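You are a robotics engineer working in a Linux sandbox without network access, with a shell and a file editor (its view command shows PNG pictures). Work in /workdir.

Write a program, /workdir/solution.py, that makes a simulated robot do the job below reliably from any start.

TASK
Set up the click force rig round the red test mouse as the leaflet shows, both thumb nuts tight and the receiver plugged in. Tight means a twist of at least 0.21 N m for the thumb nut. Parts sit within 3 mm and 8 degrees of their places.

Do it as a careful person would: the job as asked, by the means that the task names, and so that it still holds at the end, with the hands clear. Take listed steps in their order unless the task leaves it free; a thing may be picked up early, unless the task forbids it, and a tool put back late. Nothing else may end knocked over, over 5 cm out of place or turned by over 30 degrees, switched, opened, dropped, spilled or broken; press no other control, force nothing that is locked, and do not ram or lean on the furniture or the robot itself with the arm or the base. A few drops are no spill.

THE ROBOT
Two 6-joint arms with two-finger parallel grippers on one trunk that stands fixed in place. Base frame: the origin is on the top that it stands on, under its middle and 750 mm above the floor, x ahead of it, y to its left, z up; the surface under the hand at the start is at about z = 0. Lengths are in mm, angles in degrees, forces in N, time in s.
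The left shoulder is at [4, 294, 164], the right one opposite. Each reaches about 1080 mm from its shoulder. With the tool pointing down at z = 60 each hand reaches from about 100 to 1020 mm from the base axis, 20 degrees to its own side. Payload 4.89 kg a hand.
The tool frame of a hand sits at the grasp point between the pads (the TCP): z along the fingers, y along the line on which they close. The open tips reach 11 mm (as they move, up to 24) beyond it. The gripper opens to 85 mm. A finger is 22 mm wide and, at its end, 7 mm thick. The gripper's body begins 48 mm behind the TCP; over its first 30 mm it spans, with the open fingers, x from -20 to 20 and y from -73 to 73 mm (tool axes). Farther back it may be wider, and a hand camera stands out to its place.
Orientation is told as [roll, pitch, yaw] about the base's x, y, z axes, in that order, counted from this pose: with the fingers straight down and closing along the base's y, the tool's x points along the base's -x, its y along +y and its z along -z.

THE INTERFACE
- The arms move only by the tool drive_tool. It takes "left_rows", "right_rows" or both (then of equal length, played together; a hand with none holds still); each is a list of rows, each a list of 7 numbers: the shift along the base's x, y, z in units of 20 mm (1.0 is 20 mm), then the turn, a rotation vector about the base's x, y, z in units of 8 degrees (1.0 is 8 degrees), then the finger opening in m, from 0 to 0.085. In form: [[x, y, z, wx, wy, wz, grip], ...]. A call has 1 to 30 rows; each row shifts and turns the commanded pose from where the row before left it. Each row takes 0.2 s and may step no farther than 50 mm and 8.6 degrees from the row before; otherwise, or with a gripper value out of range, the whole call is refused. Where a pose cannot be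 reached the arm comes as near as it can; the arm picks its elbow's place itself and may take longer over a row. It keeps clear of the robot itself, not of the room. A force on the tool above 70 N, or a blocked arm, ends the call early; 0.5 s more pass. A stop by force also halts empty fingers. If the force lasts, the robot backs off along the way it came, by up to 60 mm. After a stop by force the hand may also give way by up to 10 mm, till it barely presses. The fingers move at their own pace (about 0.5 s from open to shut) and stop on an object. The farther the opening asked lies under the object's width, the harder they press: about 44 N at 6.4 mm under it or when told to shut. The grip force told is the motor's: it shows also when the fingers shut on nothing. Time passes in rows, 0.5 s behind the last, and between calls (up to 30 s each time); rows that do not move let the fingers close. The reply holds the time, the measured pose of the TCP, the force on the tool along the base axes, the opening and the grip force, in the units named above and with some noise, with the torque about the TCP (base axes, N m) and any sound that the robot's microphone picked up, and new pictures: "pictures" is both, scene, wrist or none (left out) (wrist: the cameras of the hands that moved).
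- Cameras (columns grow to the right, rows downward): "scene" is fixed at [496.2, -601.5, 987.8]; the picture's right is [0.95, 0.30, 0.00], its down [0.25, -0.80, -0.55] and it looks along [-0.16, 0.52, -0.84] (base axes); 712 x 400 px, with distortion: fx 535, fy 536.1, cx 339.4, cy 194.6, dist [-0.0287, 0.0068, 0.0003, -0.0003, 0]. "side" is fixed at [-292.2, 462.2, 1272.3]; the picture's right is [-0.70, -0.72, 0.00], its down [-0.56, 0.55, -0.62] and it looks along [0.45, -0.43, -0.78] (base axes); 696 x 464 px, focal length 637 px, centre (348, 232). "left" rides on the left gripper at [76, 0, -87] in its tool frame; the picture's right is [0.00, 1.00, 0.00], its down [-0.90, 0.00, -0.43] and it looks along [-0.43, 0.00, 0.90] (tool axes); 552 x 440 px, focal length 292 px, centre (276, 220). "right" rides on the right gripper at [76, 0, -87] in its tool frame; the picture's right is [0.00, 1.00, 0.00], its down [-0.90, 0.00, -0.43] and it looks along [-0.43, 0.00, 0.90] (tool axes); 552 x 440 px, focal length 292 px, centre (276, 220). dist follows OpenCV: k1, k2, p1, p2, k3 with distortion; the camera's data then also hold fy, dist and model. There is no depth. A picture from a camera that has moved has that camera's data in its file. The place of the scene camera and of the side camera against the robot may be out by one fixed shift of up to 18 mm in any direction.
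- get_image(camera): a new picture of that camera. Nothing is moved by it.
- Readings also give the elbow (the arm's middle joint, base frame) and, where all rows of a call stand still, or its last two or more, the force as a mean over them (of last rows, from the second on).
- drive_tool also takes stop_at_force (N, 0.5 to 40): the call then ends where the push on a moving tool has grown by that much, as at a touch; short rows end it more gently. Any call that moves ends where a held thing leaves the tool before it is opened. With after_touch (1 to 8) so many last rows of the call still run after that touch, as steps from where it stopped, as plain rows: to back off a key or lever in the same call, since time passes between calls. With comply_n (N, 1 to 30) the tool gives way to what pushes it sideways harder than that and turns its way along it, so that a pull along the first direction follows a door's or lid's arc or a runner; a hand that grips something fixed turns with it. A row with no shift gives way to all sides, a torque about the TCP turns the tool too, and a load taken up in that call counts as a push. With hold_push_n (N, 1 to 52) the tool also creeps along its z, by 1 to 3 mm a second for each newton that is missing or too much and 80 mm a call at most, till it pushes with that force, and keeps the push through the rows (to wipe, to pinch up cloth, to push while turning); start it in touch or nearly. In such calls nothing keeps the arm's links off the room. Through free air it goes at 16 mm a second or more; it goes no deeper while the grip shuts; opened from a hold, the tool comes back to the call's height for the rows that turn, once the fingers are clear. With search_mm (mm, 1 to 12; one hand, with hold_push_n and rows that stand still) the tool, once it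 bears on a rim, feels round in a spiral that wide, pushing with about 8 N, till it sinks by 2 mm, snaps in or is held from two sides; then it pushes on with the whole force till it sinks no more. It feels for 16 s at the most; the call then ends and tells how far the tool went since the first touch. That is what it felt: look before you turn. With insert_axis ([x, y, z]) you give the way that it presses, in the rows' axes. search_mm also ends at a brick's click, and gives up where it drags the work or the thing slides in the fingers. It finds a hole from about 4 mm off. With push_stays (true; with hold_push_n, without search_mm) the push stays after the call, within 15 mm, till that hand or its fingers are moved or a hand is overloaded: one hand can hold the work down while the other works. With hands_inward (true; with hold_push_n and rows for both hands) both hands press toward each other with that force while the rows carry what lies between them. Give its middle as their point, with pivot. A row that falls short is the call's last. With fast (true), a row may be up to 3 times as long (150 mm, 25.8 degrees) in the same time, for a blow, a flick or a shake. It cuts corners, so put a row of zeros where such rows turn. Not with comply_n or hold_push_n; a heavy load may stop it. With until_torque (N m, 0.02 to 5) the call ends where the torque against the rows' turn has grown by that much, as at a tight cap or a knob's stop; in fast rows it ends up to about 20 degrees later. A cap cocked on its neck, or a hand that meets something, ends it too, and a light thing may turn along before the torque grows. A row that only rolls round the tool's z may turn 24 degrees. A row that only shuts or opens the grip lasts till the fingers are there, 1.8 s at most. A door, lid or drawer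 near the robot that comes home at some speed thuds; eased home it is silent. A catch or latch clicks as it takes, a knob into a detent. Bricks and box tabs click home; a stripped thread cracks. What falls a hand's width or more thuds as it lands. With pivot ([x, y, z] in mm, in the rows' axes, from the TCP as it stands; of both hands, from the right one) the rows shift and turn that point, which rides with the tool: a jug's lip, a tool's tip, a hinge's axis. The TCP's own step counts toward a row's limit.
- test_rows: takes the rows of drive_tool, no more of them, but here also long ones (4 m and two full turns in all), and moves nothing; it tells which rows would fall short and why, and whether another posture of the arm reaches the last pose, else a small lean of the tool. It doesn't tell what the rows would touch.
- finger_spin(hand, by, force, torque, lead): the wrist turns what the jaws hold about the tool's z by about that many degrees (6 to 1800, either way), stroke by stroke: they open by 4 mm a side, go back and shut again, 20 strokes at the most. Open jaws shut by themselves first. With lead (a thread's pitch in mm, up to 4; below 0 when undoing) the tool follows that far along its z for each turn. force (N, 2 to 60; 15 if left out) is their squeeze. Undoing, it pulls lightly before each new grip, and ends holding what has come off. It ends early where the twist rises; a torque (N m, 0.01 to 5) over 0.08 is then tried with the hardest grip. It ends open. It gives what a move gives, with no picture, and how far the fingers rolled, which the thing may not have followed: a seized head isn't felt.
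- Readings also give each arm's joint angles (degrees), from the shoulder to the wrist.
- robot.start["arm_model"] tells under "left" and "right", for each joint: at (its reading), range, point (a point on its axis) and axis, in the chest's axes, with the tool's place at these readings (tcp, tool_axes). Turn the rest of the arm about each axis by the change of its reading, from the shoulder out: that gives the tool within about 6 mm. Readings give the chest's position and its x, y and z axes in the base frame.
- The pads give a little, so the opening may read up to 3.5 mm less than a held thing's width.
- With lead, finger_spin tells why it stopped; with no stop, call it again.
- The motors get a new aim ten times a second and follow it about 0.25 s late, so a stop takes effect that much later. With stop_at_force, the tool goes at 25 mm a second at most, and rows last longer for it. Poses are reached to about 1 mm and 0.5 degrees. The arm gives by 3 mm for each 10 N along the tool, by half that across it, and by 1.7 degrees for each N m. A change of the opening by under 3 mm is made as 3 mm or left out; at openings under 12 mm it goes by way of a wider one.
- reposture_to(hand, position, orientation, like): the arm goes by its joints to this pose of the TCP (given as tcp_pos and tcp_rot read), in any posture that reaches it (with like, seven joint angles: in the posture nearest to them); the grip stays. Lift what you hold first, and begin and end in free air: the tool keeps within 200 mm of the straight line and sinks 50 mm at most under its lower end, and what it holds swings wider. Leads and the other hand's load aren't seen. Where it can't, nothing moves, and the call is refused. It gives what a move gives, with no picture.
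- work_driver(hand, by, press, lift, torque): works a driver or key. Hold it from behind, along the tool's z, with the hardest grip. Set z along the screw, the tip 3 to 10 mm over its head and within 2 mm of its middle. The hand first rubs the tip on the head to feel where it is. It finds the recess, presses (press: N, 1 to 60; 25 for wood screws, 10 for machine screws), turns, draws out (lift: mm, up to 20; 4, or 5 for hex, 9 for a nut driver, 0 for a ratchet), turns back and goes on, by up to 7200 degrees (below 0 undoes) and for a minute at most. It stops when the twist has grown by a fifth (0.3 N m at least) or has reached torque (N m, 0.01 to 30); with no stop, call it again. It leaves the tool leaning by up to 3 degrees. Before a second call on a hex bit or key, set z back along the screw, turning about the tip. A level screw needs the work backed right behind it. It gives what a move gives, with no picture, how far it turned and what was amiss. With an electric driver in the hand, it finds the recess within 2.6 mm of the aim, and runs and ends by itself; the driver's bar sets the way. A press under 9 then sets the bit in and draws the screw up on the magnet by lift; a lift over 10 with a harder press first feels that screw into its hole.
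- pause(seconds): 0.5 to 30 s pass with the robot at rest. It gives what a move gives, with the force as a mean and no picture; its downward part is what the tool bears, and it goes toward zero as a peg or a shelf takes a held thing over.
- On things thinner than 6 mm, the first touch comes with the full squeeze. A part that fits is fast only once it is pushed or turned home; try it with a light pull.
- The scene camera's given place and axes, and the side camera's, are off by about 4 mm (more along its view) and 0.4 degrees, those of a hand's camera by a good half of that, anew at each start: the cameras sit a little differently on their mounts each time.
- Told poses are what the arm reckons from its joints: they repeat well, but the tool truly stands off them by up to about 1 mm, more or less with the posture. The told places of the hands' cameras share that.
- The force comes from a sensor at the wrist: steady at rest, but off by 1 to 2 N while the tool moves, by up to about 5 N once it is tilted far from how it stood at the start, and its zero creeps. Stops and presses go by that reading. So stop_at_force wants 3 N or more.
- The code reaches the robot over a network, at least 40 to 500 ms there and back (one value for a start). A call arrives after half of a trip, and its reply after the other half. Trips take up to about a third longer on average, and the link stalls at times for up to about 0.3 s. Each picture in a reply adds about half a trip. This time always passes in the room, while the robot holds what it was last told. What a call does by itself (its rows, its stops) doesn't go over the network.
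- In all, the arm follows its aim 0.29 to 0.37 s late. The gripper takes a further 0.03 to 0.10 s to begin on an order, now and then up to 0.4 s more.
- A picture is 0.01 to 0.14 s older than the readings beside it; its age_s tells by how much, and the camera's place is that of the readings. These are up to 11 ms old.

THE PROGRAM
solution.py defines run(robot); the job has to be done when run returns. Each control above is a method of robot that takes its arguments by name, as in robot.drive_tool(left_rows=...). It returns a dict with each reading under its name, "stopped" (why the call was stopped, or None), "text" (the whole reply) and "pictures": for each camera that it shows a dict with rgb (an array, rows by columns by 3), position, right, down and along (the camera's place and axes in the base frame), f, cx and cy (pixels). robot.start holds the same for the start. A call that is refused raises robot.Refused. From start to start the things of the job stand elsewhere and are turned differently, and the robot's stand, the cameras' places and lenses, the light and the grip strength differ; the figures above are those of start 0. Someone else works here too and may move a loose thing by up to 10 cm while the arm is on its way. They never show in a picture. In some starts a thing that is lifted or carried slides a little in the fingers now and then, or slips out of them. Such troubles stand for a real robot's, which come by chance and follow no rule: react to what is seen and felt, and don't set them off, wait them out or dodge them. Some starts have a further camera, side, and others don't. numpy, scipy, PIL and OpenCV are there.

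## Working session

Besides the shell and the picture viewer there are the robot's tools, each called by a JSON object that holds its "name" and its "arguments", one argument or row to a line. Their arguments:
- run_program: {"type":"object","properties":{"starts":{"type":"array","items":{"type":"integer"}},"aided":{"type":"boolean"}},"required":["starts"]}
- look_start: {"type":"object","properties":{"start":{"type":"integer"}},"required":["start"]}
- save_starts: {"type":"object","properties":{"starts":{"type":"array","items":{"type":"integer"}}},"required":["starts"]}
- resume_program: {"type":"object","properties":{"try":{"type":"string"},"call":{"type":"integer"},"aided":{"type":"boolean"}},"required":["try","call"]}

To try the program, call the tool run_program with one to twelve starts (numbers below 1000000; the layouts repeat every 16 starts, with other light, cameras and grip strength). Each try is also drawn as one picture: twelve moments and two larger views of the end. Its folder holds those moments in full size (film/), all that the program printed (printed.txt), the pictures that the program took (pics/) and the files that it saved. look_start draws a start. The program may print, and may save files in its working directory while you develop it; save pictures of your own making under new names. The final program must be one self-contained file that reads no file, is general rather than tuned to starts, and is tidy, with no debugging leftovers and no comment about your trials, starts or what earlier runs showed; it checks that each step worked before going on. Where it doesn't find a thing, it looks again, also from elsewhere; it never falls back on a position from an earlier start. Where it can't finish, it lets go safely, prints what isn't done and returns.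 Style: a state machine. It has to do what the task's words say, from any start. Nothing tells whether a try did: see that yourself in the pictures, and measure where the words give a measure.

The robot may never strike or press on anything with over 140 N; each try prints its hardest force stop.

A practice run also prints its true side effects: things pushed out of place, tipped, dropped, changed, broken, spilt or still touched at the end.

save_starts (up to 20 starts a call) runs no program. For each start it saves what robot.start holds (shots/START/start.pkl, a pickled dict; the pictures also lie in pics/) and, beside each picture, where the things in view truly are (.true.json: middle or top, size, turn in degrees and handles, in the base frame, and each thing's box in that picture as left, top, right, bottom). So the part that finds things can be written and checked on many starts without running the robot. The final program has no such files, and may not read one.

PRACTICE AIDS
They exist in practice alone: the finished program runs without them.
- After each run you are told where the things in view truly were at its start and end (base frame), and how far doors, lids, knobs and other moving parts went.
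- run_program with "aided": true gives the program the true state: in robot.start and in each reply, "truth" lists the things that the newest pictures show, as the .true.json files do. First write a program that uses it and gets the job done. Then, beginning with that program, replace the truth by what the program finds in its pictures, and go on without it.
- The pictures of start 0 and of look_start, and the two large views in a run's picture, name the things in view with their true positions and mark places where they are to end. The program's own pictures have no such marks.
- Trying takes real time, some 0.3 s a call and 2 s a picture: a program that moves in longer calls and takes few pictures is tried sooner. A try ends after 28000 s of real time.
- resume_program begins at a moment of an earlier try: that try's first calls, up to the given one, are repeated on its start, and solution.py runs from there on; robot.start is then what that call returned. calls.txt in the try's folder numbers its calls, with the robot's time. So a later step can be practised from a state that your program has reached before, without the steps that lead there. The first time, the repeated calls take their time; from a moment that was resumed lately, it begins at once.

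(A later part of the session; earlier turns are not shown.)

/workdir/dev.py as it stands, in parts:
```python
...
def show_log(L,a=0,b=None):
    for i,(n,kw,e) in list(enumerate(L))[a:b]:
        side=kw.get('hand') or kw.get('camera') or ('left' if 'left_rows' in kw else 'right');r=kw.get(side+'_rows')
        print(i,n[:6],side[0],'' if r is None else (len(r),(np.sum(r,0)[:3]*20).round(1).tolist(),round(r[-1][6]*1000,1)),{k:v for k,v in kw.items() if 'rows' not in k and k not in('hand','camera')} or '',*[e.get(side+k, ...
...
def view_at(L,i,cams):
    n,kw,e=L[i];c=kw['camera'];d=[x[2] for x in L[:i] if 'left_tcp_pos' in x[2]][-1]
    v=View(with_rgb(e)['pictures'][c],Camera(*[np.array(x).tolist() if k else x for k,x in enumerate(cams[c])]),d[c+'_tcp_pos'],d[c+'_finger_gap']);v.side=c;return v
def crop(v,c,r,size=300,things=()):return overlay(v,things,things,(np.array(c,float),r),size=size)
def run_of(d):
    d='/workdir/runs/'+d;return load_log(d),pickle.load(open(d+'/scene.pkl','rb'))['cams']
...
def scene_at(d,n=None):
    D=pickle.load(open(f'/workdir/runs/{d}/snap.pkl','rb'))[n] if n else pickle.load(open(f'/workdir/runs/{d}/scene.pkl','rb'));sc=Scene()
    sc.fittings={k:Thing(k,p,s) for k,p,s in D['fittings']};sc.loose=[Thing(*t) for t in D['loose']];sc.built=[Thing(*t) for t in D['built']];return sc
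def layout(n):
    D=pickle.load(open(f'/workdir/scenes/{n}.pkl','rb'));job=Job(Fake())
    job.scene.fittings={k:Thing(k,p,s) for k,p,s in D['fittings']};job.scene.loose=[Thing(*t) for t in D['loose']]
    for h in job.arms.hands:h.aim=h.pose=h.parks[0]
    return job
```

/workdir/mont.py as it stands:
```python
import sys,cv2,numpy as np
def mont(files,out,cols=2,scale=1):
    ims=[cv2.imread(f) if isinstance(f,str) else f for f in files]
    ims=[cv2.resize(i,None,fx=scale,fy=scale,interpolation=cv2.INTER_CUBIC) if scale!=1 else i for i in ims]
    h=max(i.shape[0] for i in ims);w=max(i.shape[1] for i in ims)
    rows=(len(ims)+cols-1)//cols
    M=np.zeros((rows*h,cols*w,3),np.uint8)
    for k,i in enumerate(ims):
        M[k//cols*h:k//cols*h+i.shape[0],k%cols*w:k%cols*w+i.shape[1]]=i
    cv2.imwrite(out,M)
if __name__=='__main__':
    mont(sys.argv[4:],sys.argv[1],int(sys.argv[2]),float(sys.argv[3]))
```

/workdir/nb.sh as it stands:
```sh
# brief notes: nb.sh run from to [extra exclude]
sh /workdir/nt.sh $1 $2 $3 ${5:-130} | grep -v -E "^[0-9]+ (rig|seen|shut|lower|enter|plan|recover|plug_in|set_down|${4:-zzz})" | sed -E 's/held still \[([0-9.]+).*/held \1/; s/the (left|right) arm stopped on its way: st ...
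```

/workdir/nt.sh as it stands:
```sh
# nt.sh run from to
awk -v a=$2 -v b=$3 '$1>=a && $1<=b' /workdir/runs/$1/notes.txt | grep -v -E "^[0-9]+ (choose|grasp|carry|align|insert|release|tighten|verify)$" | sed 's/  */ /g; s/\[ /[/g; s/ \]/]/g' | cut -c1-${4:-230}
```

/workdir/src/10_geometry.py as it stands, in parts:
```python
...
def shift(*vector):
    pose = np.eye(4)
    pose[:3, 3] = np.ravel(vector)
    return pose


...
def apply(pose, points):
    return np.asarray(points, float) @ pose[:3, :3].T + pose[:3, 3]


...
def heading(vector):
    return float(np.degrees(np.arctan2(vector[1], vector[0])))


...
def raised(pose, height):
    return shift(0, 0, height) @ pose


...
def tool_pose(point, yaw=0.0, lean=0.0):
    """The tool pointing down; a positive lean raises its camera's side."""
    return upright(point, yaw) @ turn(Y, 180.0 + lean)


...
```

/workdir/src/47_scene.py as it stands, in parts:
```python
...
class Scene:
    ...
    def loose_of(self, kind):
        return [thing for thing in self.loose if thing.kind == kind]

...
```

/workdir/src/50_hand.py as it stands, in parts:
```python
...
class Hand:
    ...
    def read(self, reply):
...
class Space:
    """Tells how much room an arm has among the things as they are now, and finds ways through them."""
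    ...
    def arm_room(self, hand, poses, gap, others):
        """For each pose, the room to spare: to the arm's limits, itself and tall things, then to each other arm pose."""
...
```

{"name": "run_program", "arguments": {
  "starts": [1,2,3,10,11,12],
  "aided": true
}}

```text
start 1: the program ran to its end; ended at 1550 s after 713 calls; force stops 0; side effects: none; picture: runs/017_start1/film.png
truly, at the start (base frame, mm): locating pin middle [542.0, 189.0, 14.0], turned 64.0 degrees; locating pin middle [488.0, 369.0, 14.0], turned 83.0 degrees; locating pin middle [349.0, 163.0, 14.0], turned -44.0 degrees; locating pin middle [481.0, 8.0, 14.0], turned -85.0 degrees; red test mouse middle [401.0, 69.0, 16.0], turned -68.0 degrees; guide bridge middle [167.0, -419.0, 6.0], turned -70.0 degrees; spacer middle [599.0, 223.0, 20.0], turned 47.0 degrees; guide bush middle [323.0, 331.0, 10.0], turned 91.0 degrees; plunger middle [191.0, 231.0, 8.0], turned -74.0 degrees; ring weight middle [284.0, -414.0, 9.0], turned -106.0 degrees; spacer middle [290.0, 285.0, 20.0], turned -98.0 degrees; guide bush middle [227.0, -22.0, 10.0], turned 123.0 degrees; plunger middle [157.0, -41.0, 8.0], turned -177.0 degrees; ring weight middle [185.0, -221.0, 9.0], turned -4.0 degrees; red receiver middle [292.0, -229.0, 26.0], turned -72.0 degrees; thumb nut middle [386.0, -314.0, 8.0], turned 83.0 degrees
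truly, at the end (base frame, mm): locating pin middle [312.0, -108.0, 19.0], turned -71.0 degrees; locating pin middle [312.0, -52.0, 19.0], turned 83.0 degrees; locating pin middle [402.0, -107.0, 19.0], turned -104.0 degrees; locating pin middle [402.0, -54.0, 19.0], turned -100.0 degrees; red test mouse middle [358.0, -80.0, 30.0], turned -90.0 degrees; guide bridge middle [167.0, -426.0, 6.0], turned -84.0 degrees; spacer middle [385.0, -2.0, 34.0], turned 47.0 degrees; guide bush middle [323.0, 331.0, 10.0], turned 91.0 degrees; plunger middle [191.0, 231.0, 8.0], turned -74.0 degrees; ring weight middle [284.0, -414.0, 9.0], turned -106.0 degrees; spacer middle [385.0, -157.0, 34.0], turned -104.0 degrees; guide bush middle [227.0, -22.0, 10.0], turned 123.0 degrees; plunger middle [157.0, -41.0, 8.0], turned -177.0 degrees; red receiver middle [322.0, -158.0, 37.0], turned -90.0 degrees; thumb nut middle [386.0, -314.0, 8.0], turned 83.0 degrees; thumb nut middle [254.0, -140.0, 8.0], turned -133.0 degrees
1.5 0
bridge: the right arm stopped on its way: stopped in row 5 (right hand): the held thing left the tool; the commanded pose is now the measured one
bridge: the right arm stopped on its way: stopped in row 5 (right hand): the held thing left the tool; the commanded pose is now the measured one
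Not done: bridge, thumb nut 1, thumb nut 2, bush 1, bush 2, plunger 1, plunger 2, weight 1, weight 2
713 calls real 969 cpu 163

start 2: the program ran to its end; ended at 1431 s after 600 calls; force stops 0; side effects: none; picture: runs/017_start2/film.png
truly, at the start (base frame, mm): locating pin middle [49.0, 215.0, 14.0], turned -43.0 degrees; locating pin middle [398.0, 358.0, 14.0], turned -57.0 degrees; locating pin middle [98.0, 129.0, 14.0], turned -65.0 degrees; locating pin middle [323.0, 255.0, 14.0], turned 157.0 degrees; red test mouse middle [412.0, 187.0, 16.0], turned 2.0 degrees; guide bridge middle [506.0, -399.0, 6.0], turned 67.0 degrees; spacer middle [427.0, -1.0, 20.0], turned -135.0 degrees; guide bush middle [218.0, 107.0, 10.0], turned 19.0 degrees; plunger middle [157.0, 62.0, 8.0], turned -164.0 degrees; ring weight middle [320.0, -201.0, 9.0], turned 108.0 degrees; spacer middle [307.0, 93.0, 20.0], turned -117.0 degrees; guide bush middle [235.0, 361.0, 10.0], turned -173.0 degrees; plunger middle [523.0, 277.0, 8.0], turned -66.0 degrees; ring weight middle [145.0, -9.0, 9.0], turned 11.0 degrees; red receiver middle [193.0, -165.0, 26.0], turned -74.0 degrees; thumb nut middle [184.0, -339.0, 8.0], turned -76.0 degrees
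truly, at the end (base frame, mm): locating pin middle [263.0, -58.0, 19.0], turned -43.0 degrees; locating pin middle [351.0, -4.0, 19.0], turned -72.0 degrees; locating pin middle [262.0, -2.0, 19.0], turned -65.0 degrees; locating pin middle [352.0, -56.0, 19.0], turned 112.0 degrees; red test mouse middle [307.0, -30.0, 30.0], turned -90.0 degrees; guide bridge middle [334.0, -30.0, 60.0], turned 90.0 degrees; spacer middle [335.0, 48.0, 34.0], turned -135.0 degrees; guide bush middle [335.0, -45.0, 65.0], turned -2.0 degrees; plunger middle [336.0, -15.0, 74.0], turned 109.0 degrees; ring weight middle [338.0, -15.0, 93.0], turned -145.0 degrees; spacer middle [335.0, -108.0, 34.0], turned -114.0 degrees; guide bush middle [335.0, -15.0, 66.0], turned -172.0 degrees; plunger middle [335.0, -46.0, 75.0], turned -172.0 degrees; ring weight middle [335.0, -47.0, 93.0], turned 44.0 degrees; red receiver middle [272.0, -108.0, 38.0], turned -90.0 degrees; thumb nut middle [335.0, -108.0, 73.0], turned -98.0 degrees
1.5 0.9
The rig is set up.
600 calls real 935 cpu 73

start 3: the program ran to its end; ended at 1498 s after 667 calls; force stops 0; side effects: none; picture: runs/017_start3/film.png
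truly, at the start (base frame, mm): locating pin middle [441.0, 106.0, 14.0], turned -110.0 degrees; locating pin middle [423.0, 313.0, 14.0], turned 7.0 degrees; locating pin middle [141.0, 76.0, 14.0], turned -21.0 degrees; locating pin middle [131.0, 214.0, 14.0], turned 89.0 degrees; red test mouse middle [363.0, 68.0, 16.0], turned 82.0 degrees; guide bridge middle [424.0, -275.0, 6.0], turned -79.0 degrees; spacer middle [145.0, 167.0, 20.0], turned -1.0 degrees; guide bush middle [158.0, 249.0, 10.0], turned 37.0 degrees; plunger middle [70.0, 151.0, 8.0], turned 32.0 degrees; ring weight middle [255.0, -424.0, 9.0], turned 77.0 degrees; spacer middle [378.0, 158.0, 20.0], turned -152.0 degrees; guide bush middle [268.0, 337.0, 10.0], turned 81.0 degrees; plunger middle [167.0, -146.0, 8.0], turned -53.0 degrees; ring weight middle [362.0, -314.0, 9.0], turned -75.0 degrees; red receiver middle [278.0, -293.0, 26.0], turned -73.0 degrees; thumb nut middle [507.0, -312.0, 8.0], turned 109.0 degrees
truly, at the end (base frame, mm): locating pin middle [262.0, -52.0, 19.0], turned -110.0 degrees; locating pin middle [351.0, -53.0, 19.0], turned -8.0 degrees; locating pin middle [263.0, -107.0, 19.0], turned -66.0 degrees; locating pin middle [352.0, -107.0, 19.0], turned 89.0 degrees; red test mouse middle [307.0, -80.0, 30.0], turned -90.0 degrees; guide bridge middle [334.0, -80.0, 60.0], turned -90.0 degrees; spacer middle [335.0, -158.0, 34.0], turned -6.0 degrees; guide bush middle [335.0, -95.0, 65.0], turned 102.0 degrees; plunger middle [336.0, -96.0, 75.0], turned 158.0 degrees; ring weight middle [336.0, -63.0, 93.0], turned 143.0 degrees; spacer middle [335.0, -2.0, 34.0], turned -154.0 degrees; guide bush middle [335.0, -65.0, 65.0], turned 82.0 degrees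; plunger middle [335.0, -64.0, 74.0], turned 53.0 degrees; ring weight middle [337.0, -97.0, 93.0], turned -111.0 degrees; red receiver middle [272.0, -157.0, 38.0], turned -90.0 degrees; thumb nut middle [335.0, -2.0, 73.0], turned 85.0 degrees
0.8 0
mouse: the left arm stopped on its way: stopped in row 17 (left hand): the held thing left the tool; the commanded pose is now the measured one
bridge: the right arm stopped on its way: stopped in row 5 (right hand): the held thing left the tool; the commanded pose is now the measured one
plunger 1: the bush 1 does not show in its place
plunger 1: the part does not go in
weight 1: the left arm stopped on its way: stopped in row 5 (left hand): the held thing left the tool; the commanded pose is now the measured one
The rig is set up.
667 calls real 981 cpu 69

start 10: the program ran to its end; ended at 1563 s after 656 calls; force stops 0; side effects: none; picture: runs/017_start10/film.png
truly, at the start (base frame, mm): locating pin middle [278.0, 329.0, 14.0], turned 101.0 degrees; locating pin middle [404.0, 111.0, 14.0], turned -102.0 degrees; locating pin middle [335.0, 352.0, 14.0], turned 99.0 degrees; locating pin middle [342.0, 106.0, 14.0], turned -165.0 degrees; red test mouse middle [160.0, -101.0, 16.0], turned 54.0 degrees; guide bridge middle [442.0, -371.0, 6.0], turned -77.0 degrees; spacer middle [444.0, 271.0, 20.0], turned -163.0 degrees; plunger middle [110.0, 138.0, 8.0], turned 3.0 degrees; ring weight middle [349.0, -323.0, 9.0], turned -161.0 degrees; spacer middle [206.0, 127.0, 20.0], turned 110.0 degrees; guide bush middle [229.0, -48.0, 10.0], turned -110.0 degrees; plunger middle [181.0, 20.0, 8.0], turned 25.0 degrees; ring weight middle [359.0, -433.0, 9.0], turned -112.0 degrees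; red receiver middle [340.0, -250.0, 26.0], turned -68.0 degrees; thumb nut middle [595.0, -291.0, 8.0], turned -13.0 degrees; thumb nut middle [153.0, -220.0, 8.0], turned 57.0 degrees
truly, at the end (base frame, mm): locating pin middle [402.0, -56.0, 19.0], turned 101.0 degrees; locating pin middle [312.0, -2.0, 19.0], turned -102.0 degrees; locating pin middle [402.0, -3.0, 19.0], turned 84.0 degrees; locating pin middle [312.0, -58.0, 19.0], turned -165.0 degrees; red test mouse middle [358.0, -29.0, 30.0], turned -90.0 degrees; guide bridge middle [384.0, -30.0, 60.0], turned 90.0 degrees; spacer middle [385.0, 48.0, 34.0], turned -156.0 degrees; guide bush middle [385.0, -15.0, 66.0], turned 97.0 degrees; plunger middle [386.0, -15.0, 75.0], turned 69.0 degrees; ring weight middle [387.0, -14.0, 93.0], turned 97.0 degrees; spacer middle [385.0, -108.0, 34.0], turned 111.0 degrees; guide bush middle [385.0, -46.0, 66.0], turned 70.0 degrees; plunger middle [385.0, -47.0, 74.0], turned 157.0 degrees; ring weight middle [386.0, -49.0, 93.0], turned 23.0 degrees; red receiver middle [322.0, -108.0, 37.0], turned -90.0 degrees; thumb nut middle [385.0, -108.0, 73.0], turned -37.0 degrees
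1.5 0
The rig is set up.
656 calls real 1013 cpu 76

start 11: the program ran to its end; ended at 1527 s after 624 calls; force stops 0; side effects: none; picture: runs/017_start11/film.png
truly, at the start (base frame, mm): locating pin middle [446.0, 403.0, 14.0], turned 94.0 degrees; locating pin middle [403.0, 300.0, 14.0], turned 141.0 degrees; locating pin middle [207.0, -196.0, 14.0], turned 140.0 degrees; locating pin middle [321.0, 198.0, 14.0], turned -47.0 degrees; red test mouse middle [129.0, 12.0, 16.0], turned -129.0 degrees; guide bridge middle [352.0, -187.0, 6.0], turned 174.0 degrees; spacer middle [321.0, 324.0, 20.0], turned 2.0 degrees; guide bush middle [217.0, 411.0, 10.0], turned 107.0 degrees; plunger middle [135.0, -125.0, 8.0], turned 73.0 degrees; ring weight middle [97.0, -69.0, 9.0], turned 174.0 degrees; spacer middle [264.0, 94.0, 20.0], turned -42.0 degrees; guide bush middle [101.0, 171.0, 10.0], turned 118.0 degrees; plunger middle [204.0, -95.0, 8.0], turned 143.0 degrees; ring weight middle [389.0, -319.0, 9.0], turned 67.0 degrees; red receiver middle [289.0, -258.0, 26.0], turned -74.0 degrees; thumb nut middle [355.0, -475.0, 8.0], turned -37.0 degrees
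truly, at the end (base frame, mm): locating pin middle [352.0, -57.0, 19.0], turned 49.0 degrees; locating pin middle [352.0, -4.0, 19.0], turned 125.0 degrees; locating pin middle [262.0, -58.0, 19.0], turned 140.0 degrees; locating pin middle [262.0, -2.0, 19.0], turned -48.0 degrees; red test mouse middle [306.0, -29.0, 30.0], turned -89.0 degrees; guide bridge middle [334.0, -30.0, 60.0], turned -90.0 degrees; spacer middle [335.0, 48.0, 34.0], turned -5.0 degrees; guide bush middle [335.0, -45.0, 66.0], turned -87.0 degrees; plunger middle [336.0, -46.0, 74.0], turned 169.0 degrees; ring weight middle [336.0, -47.0, 93.0], turned -49.0 degrees; spacer middle [335.0, -108.0, 34.0], turned -52.0 degrees; guide bush middle [335.0, -15.0, 66.0], turned -36.0 degrees; plunger middle [337.0, -15.0, 74.0], turned 128.0 degrees; ring weight middle [338.0, -15.0, 93.0], turned 171.0 degrees; red receiver middle [272.0, -108.0, 37.0], turned -90.0 degrees; thumb nut middle [335.0, 48.0, 73.0], turned -62.0 degrees
0.8 0.9
The rig is set up.
624 calls real 987 cpu 73

start 12: the program ran to its end; ended at 1556 s after 593 calls; force stops 0; side effects: none; picture: runs/017_start12/film.png
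truly, at the start (base frame, mm): locating pin middle [576.0, 297.0, 14.0], turned 124.0 degrees; locating pin middle [211.0, 174.0, 14.0], turned -99.0 degrees; locating pin middle [215.0, 56.0, 14.0], turned -77.0 degrees; locating pin middle [140.0, 258.0, 14.0], turned -60.0 degrees; red test mouse middle [416.0, 211.0, 16.0], turned -67.0 degrees; guide bridge middle [257.0, -280.0, 6.0], turned 132.0 degrees; spacer middle [517.0, 350.0, 20.0], turned 100.0 degrees; guide bush middle [468.0, 333.0, 10.0], turned -128.0 degrees; plunger middle [449.0, 156.0, 8.0], turned -133.0 degrees; ring weight middle [467.0, 18.0, 9.0], turned -96.0 degrees; spacer middle [393.0, 367.0, 20.0], turned -113.0 degrees; guide bush middle [209.0, 214.0, 10.0], turned 73.0 degrees; plunger middle [188.0, 377.0, 8.0], turned 70.0 degrees; ring weight middle [447.0, -140.0, 9.0], turned 113.0 degrees; red receiver middle [378.0, -118.0, 26.0], turned -91.0 degrees; thumb nut middle [380.0, -348.0, 8.0], turned -137.0 degrees
truly, at the end (base frame, mm): locating pin middle [402.0, -7.0, 19.0], turned -99.0 degrees; locating pin middle [312.0, 48.0, 19.0], turned -77.0 degrees; locating pin middle [312.0, -8.0, 19.0], turned -60.0 degrees; red test mouse middle [358.0, 19.0, 30.0], turned -90.0 degrees; guide bridge middle [384.0, 20.0, 60.0], turned 90.0 degrees; spacer middle [385.0, 98.0, 34.0], turned 102.0 degrees; guide bush middle [385.0, 35.0, 65.0], turned -122.0 degrees; plunger middle [386.0, 35.0, 74.0], turned -37.0 degrees; ring weight middle [386.0, 34.0, 92.0], turned -63.0 degrees; spacer middle [385.0, -58.0, 34.0], turned -113.0 degrees; guide bush middle [385.0, 5.0, 65.0], turned -6.0 degrees; plunger middle [386.0, 5.0, 75.0], turned 141.0 degrees; ring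 weight middle [387.0, 4.0, 94.0], turned 158.0 degrees; red receiver middle [322.0, -58.0, 38.0], turned -90.0 degrees; thumb nut middle [385.0, -58.0, 73.0], turned -162.0 degrees; thumb nut middle [385.0, 98.0, 73.0], turned 62.0 degrees
0.8 0
The rig is set up.
593 calls real 967 cpu 63
```

```bash
cd /workdir; for s in 2 3 10 11 12; do echo "== $s $(head -1 runs/017_start$s/printed.txt)"; grep -E " watch| lean" runs/017_start$s/notes.txt | sed 's/  */ /g; s/\[ /[/g; s/ \]/]/g; s/watch //; s/b:[^p]*//' | sed -E 's/(lean \[[^]]*\]).*/\1/' | awk '/lean/{printf "%s ", $0;k=0;next} {k++; if(k%2==1)print}'; done
```

```text
== 2 1.5 0.9
508 lean [0.64 2.64 0.47] 511 lean [-0.28 1.55 0.65] 519 1100 [2.4 0.8 -0.7] p:26 15 74/4 w:28 15 93/4
531 1158 [2.4 0.7 -0.4] p:26 15 74/4 w:28 15 93/4
543 1216 [2.2 0.6 -0.1] p:26 15 74/4 w:28 15 93/4
564 lean [0.43 -2.06 1.39] 565 lean [-0.28 -1.11 1.07] 573 1280 [2.1 0.4 0.2] [-0.6 -2.4 0.7] p:25 -16 75/3 w:25 -17 93/3 W:28 15 93/4
585 1339 [2.2 0.6 -0.3] [-0.5 -2.4 0.3] p:25 -16 75/3 w:25 -17 93/3 W:28 15 93/4
597 1397 [2. 0.3 0.3] [-0.8 -2.5 0.9] p:25 -16 75/3 w:25 -17 93/3 W:28 15 93/4
== 3 0.8 0
579 lean [1.81 1.93 1.36] 580 lean [0.33 1.14 1.15] 588 1173 [0.6 1.6 -0.9] p:26 16 74/3 w:26 17 93/3
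600 1230 [0.5 1.8 0.] p:26 16 74/3 w:26 17 93/3
612 1288 [0.7 1.6 -0.6] p:26 16 74/3 w:26 17 93/3
631 lean [1.77 -1.83 0.71] 632 lean [0.76 -1.42 0.49] 640 1348 [0.4 1.7 0.] [1.4 -2.4 -0.] p:26 -16 75/3 w:27 -17 93/3 W:26 17 93/2
652 1406 [0.5 1.4 -0.7] [1.4 -2.6 -0.5] p:26 -16 75/3 w:27 -17 93/3 W:26 17 93/2
664 1463 [0.7 1.7 -0.6] [1.6 -2.5 -0.6] p:26 -16 75/3 w:27 -17 93/3 W:26 17 93/2
== 10 1.5 0
560 lean [0.9 3. 0.75] 563 lean [0.62 1.17 1.34] 571 1221 [1.9 2.4 0.6] p:26 16 75/4 w:27 16 93/4
583 1279 [2.2 2.2 0.] p:26 16 75/4 w:27 16 93/4
595 1338 [1.9 2.3 0.4] p:26 16 75/4 w:27 16 93/4
620 lean [0.82 -2.63 1.14] 622 lean [0.44 -1.81 1.02] 630 1415 [2.1 1.7 0.4] [0.3 -4.2 0.5] p:25 -17 74/5 w:26 -19 93/5 W:27 16 93/4
642 1473 [2.2 1.5 0.6] [0.3 -4.3 0.6] p:25 -17 74/5 w:26 -19 93/5 W:27 16 93/4
654 1532 [2.6 2. -0.1] [0.8 -3.9 -0.3] p:25 -17 74/5 w:26 -19 93/5 W:27 16 93/4
== 11 0.8 0.9
531 lean [1.94 1.92 1.05] 534 lean [0.09 0.81 0.94] 542 1191 [2.8 -0.2 0.1] p:27 15 74/6 w:28 15 93/6
554 1250 [2.9 -0.1 0.3] p:27 15 74/6 w:28 15 93/6
566 1308 [2.8 -0.3 0.3] p:27 15 74/6 w:28 15 93/6
589 lean [1.53 -2.34 1.63] 590 lean [1.03 -1.56 1.31] 598 1379 [3. 0. -0.1] [1.2 -2.6 -0.1] p:26 -16 74/4 w:26 -17 93/4 W:28 15 93/6
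610 1438 [2.6 -0.5 0.6] [0.8 -3. 0.5] p:26 -16 74/4 w:26 -17 93/4 W:28 15 93/6
622 1496 [3. 0.1 -0.1] [1.2 -2.6 -0.2] p:26 -16 74/4 w:26 -17 93/4 W:28 15 93/6
== 12 0.8 0
500 lean [1.17 2.12 0.98] 501 lean [0.93 0.78 1.26] 509 1207 [0.9 -0.2 -0.5] p:26 15 74/2 w:26 14 93/2
521 1267 [0.8 -0.4 -0.3] p:26 15 74/2 w:26 14 93/2
533 1327 [0.9 -0.3 -0.5] p:26 15 74/2 w:26 14 93/2
555 lean [1.88 -2.2 0.42] 558 lean [0.34 -0.85 0.9] 566 1400 [0.8 -0.6 -0.4] [1.9 -1.7 0.8] p:26 -15 75/3 w:27 -16 94/3 W:26 14 92/2
578 1460 [0.8 -0.6 -0.3] [1.9 -1.7 0.8] p:26 -15 75/3 w:27 -16 94/3 W:26 14 92/2
590 1521 [0.6 -0.8 0.] [1.7 -1.9 1.1] p:26 -15 75/3 w:27 -16 94/3 W:26 14 92/2
```

View /workdir/runs/017_start12/film.png

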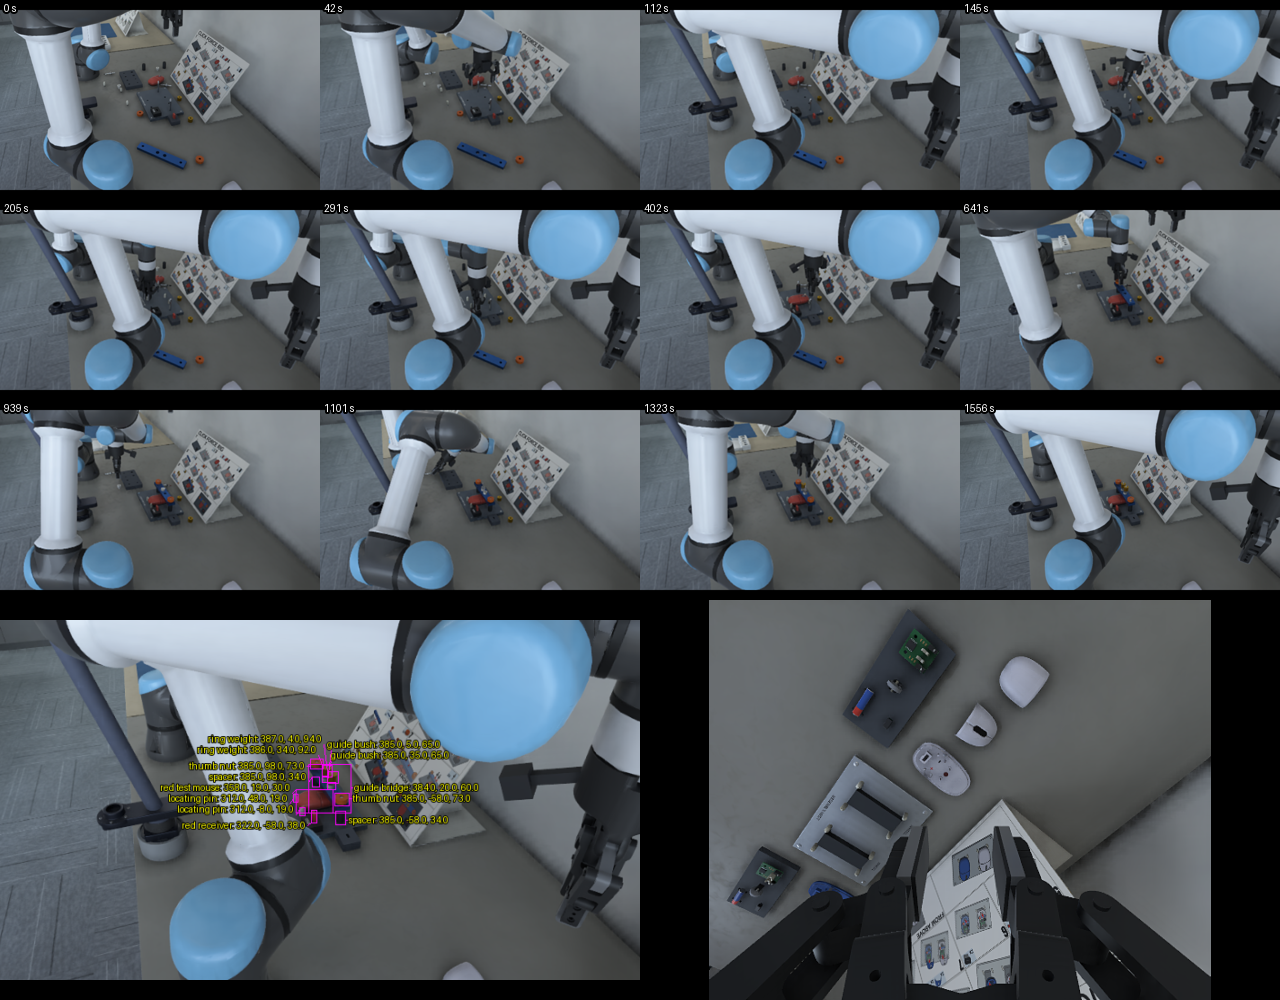

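```bash
cd /workdir; export OMP_NUM_THREADS=1; grep -n "bridge approach" runs/017_start1/notes.txt | head -2; sh nt.sh 017_start1 255 720 150 | head -48; echo; sh nb.sh 017_start3 400 500 | cut -c1-1100
```

```text
164:238 bridge approach
173:251 bridge approach
256 shut 32.0 32 [0.33 -0.1 0.04] [-0.46 -0.79 1.18] 30.4
257 grip [-0.69 -0. 0.08] 0.7 233
258 TROUBLE the right arm stopped on its way: stopped in row 5 (right hand): the held thing left the tool; the commanded pose is now the measured one
258 recover
261 search
394 exp
399 rig [-0.4 -0.93 0.01] -0.09 0.53 590
399 on bridge [1.7 2.22 -0.93] 0.38 0.0
404 rig [-0.06 -0.86 -0.59] -0.19 0.53 772
404 on bridge [-0.33 -1.11 0.09] 0.25 0.0
409 rig [-0.68 -0.52 0.02] -0.08 0.58 599
409 on bridge [0.72 0.43 0.51] 0.29 0.0
409 search
553 exp
558 rig [-0.14 -0.59 -0.37] -0.2 0.58 641
558 on bridge [-0.13 -0.89 -0.15] 0.18 0.0
563 rig [-0.61 -0.4 -0.28] -0.09 0.59 628
563 on bridge [0.12 0.6 -0.1] 0.21 0.0
568 rig [0.07 -0.48 -0.44] -0.18 0.46 608
568 on bridge [2.74 -2.01 0.2] 0.48 0.0
568 search
712 give_up
712 finish

403 grip [3.2 1.27 -0.85] 0.85 13 | 409 held 0.69 | 409 on bush [-0.42 0.15 0.4] 0.14 0.37 | 409 TROUBLE the bush 1 does not show in its place | 416 held 0.68 | 416 on bush [-0.33 0.02 0.85] 0.41 0.47 | 416 guide [-0.2 0.13 1.11] [-0.29 0.02 1.11] 0.99 19 | 420 in True [0.34 0.4 0.5] [-1.8 1. 1.] | 423 in True [0.54 1. 0.6] [-0.5 0.6 1.7] | 426 in True [-0.36 -0.6 0.4] [-1.4 1. 0.9] | 429 in True [2.04 1. 1.3] [-1.1 1. 1.9] | 433 in True [-1.76 -1.2 0.7] [-0.2 0.2 1.2] | 433 TROUBLE the part does not go in | 440 held 0.8 | 445 down [-0.18 0.36 0.29] [0. -0.7 0.3] | 448 exp | 453 on plunger [-0.47 0.06 31.82] 1.07 0.32 | 458 on plunger [-0.67 -0.48 29.14] 2.0 0.35 | 463 on plunger [-0.12 0.71 28.34] 1.82 0.33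 | 
463 plunger 1 approach | 471 grip [-0.27 -0.2 -0.02] 0.75 109 | 477 held 0.77 | 477 on bush [-0.68 0.48 0.43] 0.25 0.96 | 477 guide [-0.7 0.44 0.43] [-0.66 0.52 0.43] 0.96 128 | 480 in False [0.16 -0.05 -6.73] [1.1 0.1 -0.5] | 482 down False [0.26 0.19 -0.29] [1.1 -0.1 -0.3] | 484 true_up | 491 pinch 6.1 [0.26 0.08 -0.57] [0.43 0.47 -0.43] | 500 pinch 6.1 [0.22 -0.26 -0.59] [0.35 0.1 -0.16] | 
```

```bash
cd /workdir; export OMP_NUM_THREADS=1; sh nt.sh 017_start1 238 256 150; sh nt.sh 017_start3 392 403 150; cat > t2.py <<'E'
exec(open('dev.py').read())
ims=[]
L,C=run_of('017_start1');show_log(L,244,247);show_log(L,258,259)
for i in [i for i in range(240,275) if L[i][0]=='get_image'][1:7]:ims.append(crop(view_at(L,i,C),(167,-424,10),120,230))
L,C=run_of('017_start3');P=scene_at('017_start3').fittings['plate'].pose
for i in [i for i in range(396,417) if L[i][0]=='get_image'][:6]:v=view_at(L,i,C);ims.append(crop(v,apply(v.tool,(0,0,40)),55,230))
mont(ims,'o.png',6)
E
python t2.py | cut -c1-200
```

```text
238 rig [0.51 -0.02 -0.57] 0.02 0.52 674
238 on spacer [0.16 0.48 -0.48] 0.49 0.8
238 bridge approach
238 plan right [165.21 -418.98 6.] [197.02 -504.8 25.16] [39.56 0. 86.28] False 11.9 46.0
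241 seen [0.14 0.29 0.] 0.84 0.0
246 shut 32.0 32 [0.31 -0.48 0.54] [-0.61 -0.4 1.41] 29.7
247 grip [-0.87 -0. 0.54] 0.7 234
248 TROUBLE the right arm stopped on its way: stopped in row 5 (right hand): the held thing left the tool; the commanded pose is now the measured one
248 recover
251 bridge approach
251 plan right [166.02 -421.64 6.] [189.01 -510.23 25.16] [39.56 0. 86.28] False 11.18 46.0
253 seen [-0.13 0.11 0.] 0.84 0.0
256 shut 32.0 32 [0.33 -0.1 0.04] [-0.46 -0.79 1.18] 30.4
392 exp
396 rig [-0.75 0.11 -0.03] 0.3 0.47 456
396 on bush [-0.86 0.23 0.63] 0.28 0.42
396 plunger 1 approach
396 plan right [68.42 150.79 7.86] [84.97 122.51 28.34] [-44.84 0. 55.97] True 7.82 20.0
399 seen [0.58 1.7 0.] 0.54 80.7
402 shut 6.1 6 [0.57 0.32 0.76] [-0.19 -0.81 0.] 31.2
403 grip [3.2 1.27 -0.85] 0.85 13
244 drive_ r (1, [0.0, 1.0, 0.0], np.float64(46.0))  [197.7, -504.7, 71.0] [0.4, 50.1, -69.1] [-0.4, -0.4, 0.6] 46.0 0.1  
245 drive_ r (12, [0.0, 0.0, -46.0], np.float64(46.0)) {'stop_at_force': 8} [197.7, -504.8, 25.7] [0.4, 50.1, -69.1] [-0.8, -0.4, 0.9] 46.0 0.0  
246 drive_ r (2, [0.0, 0.0, 0.0], 23.0)  [197.7, -504.9, 25.7] [0.5, 50.1, -69.0] [-0.6, -0.6, 1.1] 32.0 29.7  
258 drive_ r (5, [0.0, 0.0, 58.0], 23.0)  [189.1, -509.8, 83.6] [0.2, 49.7, -75.2] [-0.5, -0.2, -0.1] 21.2 0.1 stopped in row 5 (right hand): the held thing left the tool; the commanded pose is now th
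```

View /workdir/o.png

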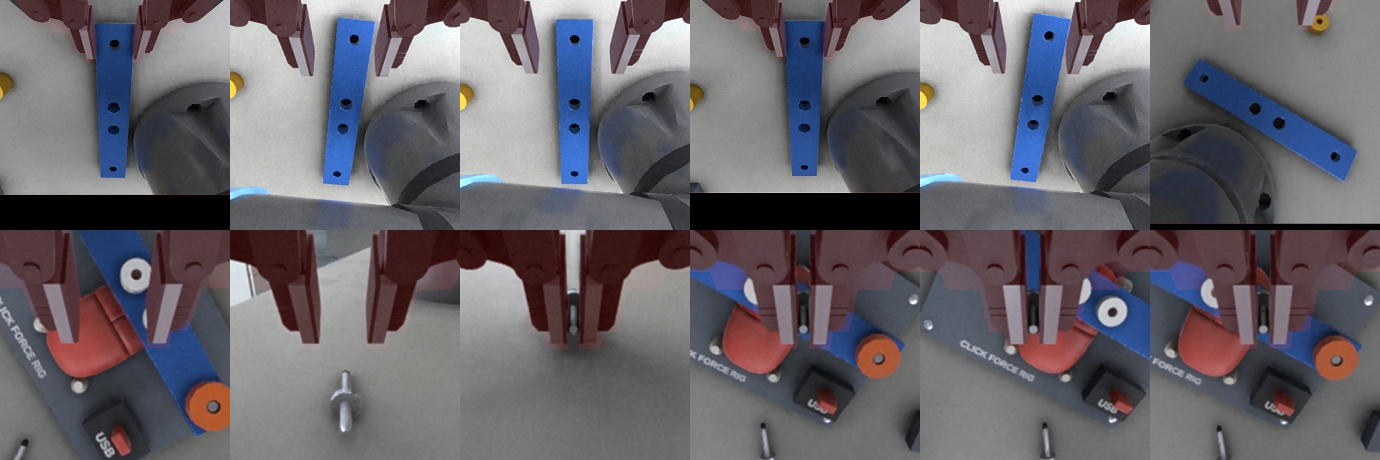

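```bash
cd /workdir; export OMP_NUM_THREADS=1; cat > t2.py <<'E'
exec(open('dev.py').read())
job=layout(1);b=job.scene.loose_of('bridge')[0];print(b.centre,heading(b.pose[:3,0]),[h.linkage.foot for h in job.arms.hands]);print(job.arms.hands[1].linkage.limits.T)
sp=Space(job.scene,b)
for h in job.arms.hands:
  for x in (-60,-40,0,40,60):
    out=[]
    for yaw in (0,180):
      for lean in (-40,-30,-15,0,15,30,45,55):
        T=b.pose@tool_pose((x,0,7),yaw,lean)@shift(0,0,-18);r=sp.arm_room(h,np.array([T,raised(T,58)]),32,h.other.parked_balls).min(1)
        out.append('%d/%d'%(r[0],r[1:].max()))
    print(h.side[0],x,' '.join(out))
for d in ('017_start3','017_start2','017_start1'):
  L,C=run_of(d)
  for i,(n,kw,e) in enumerate(L):
    for s in('left','right'):
      if s+'_rows' in kw and 31<e[s+'_finger_gap']<33 and e[s+'_finger_force']>10 and e[s+'_tcp_pos'][2]<100:print(d,i,e[s+'_tcp_pos'][2],e[s+'_force'],e[s+'_torque'],e[s+'_finger_force'])
E
python t2.py | cut -c1-200; grep -h "left the tool" runs/0*/notes.txt | sed 's/.*stopped in//; s/:.*//' | sort | uniq -c
```

```text
[ 165.75 -418.83    6.  ] 110.22635473813938 [array([ 60.2, 419.9, 164. ]), array([  60.2, -420.1,  164. ])]
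[[-170.  -95.    2.  -66. -170. -175.]
 [ 170.  112.  164.  273.  170.  175.]]
l -60 -88/8 -88/7 -88/-1 -29/-18 -28/-38 -29/-54 -30/-65 -33/-69 -9/-62 -7/-54 -11/-38 -28/-27 -88/-18 -88/2 -88/9 -88/9
l -40 -88/-6 -88/-7 -88/-15 -28/-35 -28/-53 -28/-66 -30/-73 -33/-73 -6/-71 -3/-66 -7/-53 -15/-35 -88/-25 -88/-9 -88/-6 -88/-5
l 0 -88/-31 -88/-31 -88/-48 -28/-63 -27/-72 -27/-73 -29/-67 -33/-61 0/-69 5/-73 2/-72 -8/-63 -88/-48 -88/-31 -88/-31 -88/-30
l 40 -88/-52 -88/-60 -29/-71 -27/-73 -26/-70 -26/-67 -28/-61 -33/-54 10/-62 16/-67 14/-70 1/-73 -12/-71 -88/-60 -88/-48 -88/-42
l 60 -88/-64 -88/-70 -28/-74 -27/-69 -26/-70 -26/-68 -28/-61 -33/-37 14/-55 22/-68 21/-70 7/-69 -10/-74 -88/-70 -88/-61 -88/-55
r -60 -20/387 -35/311 -72/205 -114/224 -151/238 -260/310 -359/465 -361/463 -338/417 -260/310 -151/238 -109/224 -99/205 -60/311 -19/426 6/503
r -40 -34/360 -56/283 -93/185 -138/254 -152/241 -254/357 -124/460 -155/427 -308/470 -254/357 -152/241 -138/254 -106/185 -81/283 -39/400 -12/481
r 0 -75/300 -95/223 -129/206 -131/227 -151/289 -143/457 -114/426 -80/413 -120/436 -143/457 -151/289 -131/227 -129/206 -110/223 -80/342 -53/432
r 40 -108/239 -126/188 -117/239 -125/239 -145/395 -94/425 -59/393 -43/380 -75/403 -94/425 -145/395 -125/239 -120/239 -126/188 -109/280 -92/373
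r 60 -119/203 -125/200 -114/230 -128/267 -110/452 -79/409 -38/377 -38/365 -51/386 -79/409 -114/452 -128/267 -117/230 -125/200 -108/247 -104/339
017_start3 263 27.1 [-1.0, 0.4, 0.5] [-0.18, -0.1, -0.02] 30.2
017_start3 273 26.9 [-0.7, -0.1, 0.5] [-0.05, -0.09, 0.0] 30.0
017_start3 275 85.3 [-0.3, -0.2, -1.8] [0.02, -0.05, -0.02] 29.5
017_start3 285 98.2 [-0.9, 0.4, -1.4] [-0.06, -0.12, 0.01] 29.4
017_start3 286 93.0 [-1.1, 0.0, -1.8] [0.01, -0.15, 0.0] 29.5
017_start3 287 81.0 [-0.5, -0.4, -1.4] [0.05, -0.07, 0.0] 29.4
017_start3 288 80.9 [0.3, 0.0, -1.4] [0.03, -0.09, 0.05] 29.9
017_start2 243 27.0 [0.2, 0.1, 0.8] [-0.03, 0.1, -0.02] 27.0
017_start2 245 85.3 [-0.6, -0.3, -1.9] [0.05, -0.09, -0.02] 27.0
017_start2 256 83.3 [0.1, 0.3, -1.1] [-0.02, 0.01, 0.01] 26.7
017_start2 257 81.2 [0.2, -0.5, -1.3] [0.08, 0.04, 0.0] 26.9
017_start2 258 80.8 [0.8, 0.0, 0.1] [0.05, 0.07, 0.05] 26.9
017_start1 246 25.7 [-0.6, -0.6, 1.1] [0.01, -0.06, -0.13] 29.7
017_start1 256 25.2 [-0.7, -0.8, 2.4] [-0.18, -0.09, -0.11] 30.4
      1  row 17 (left hand)
      1  row 2 (left hand)
      1  row 28 (left hand)
      2  row 5 (left hand)
      3  row 5 (right hand)
      1  row 7 (right hand)
      1  row 9 (left hand)
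```

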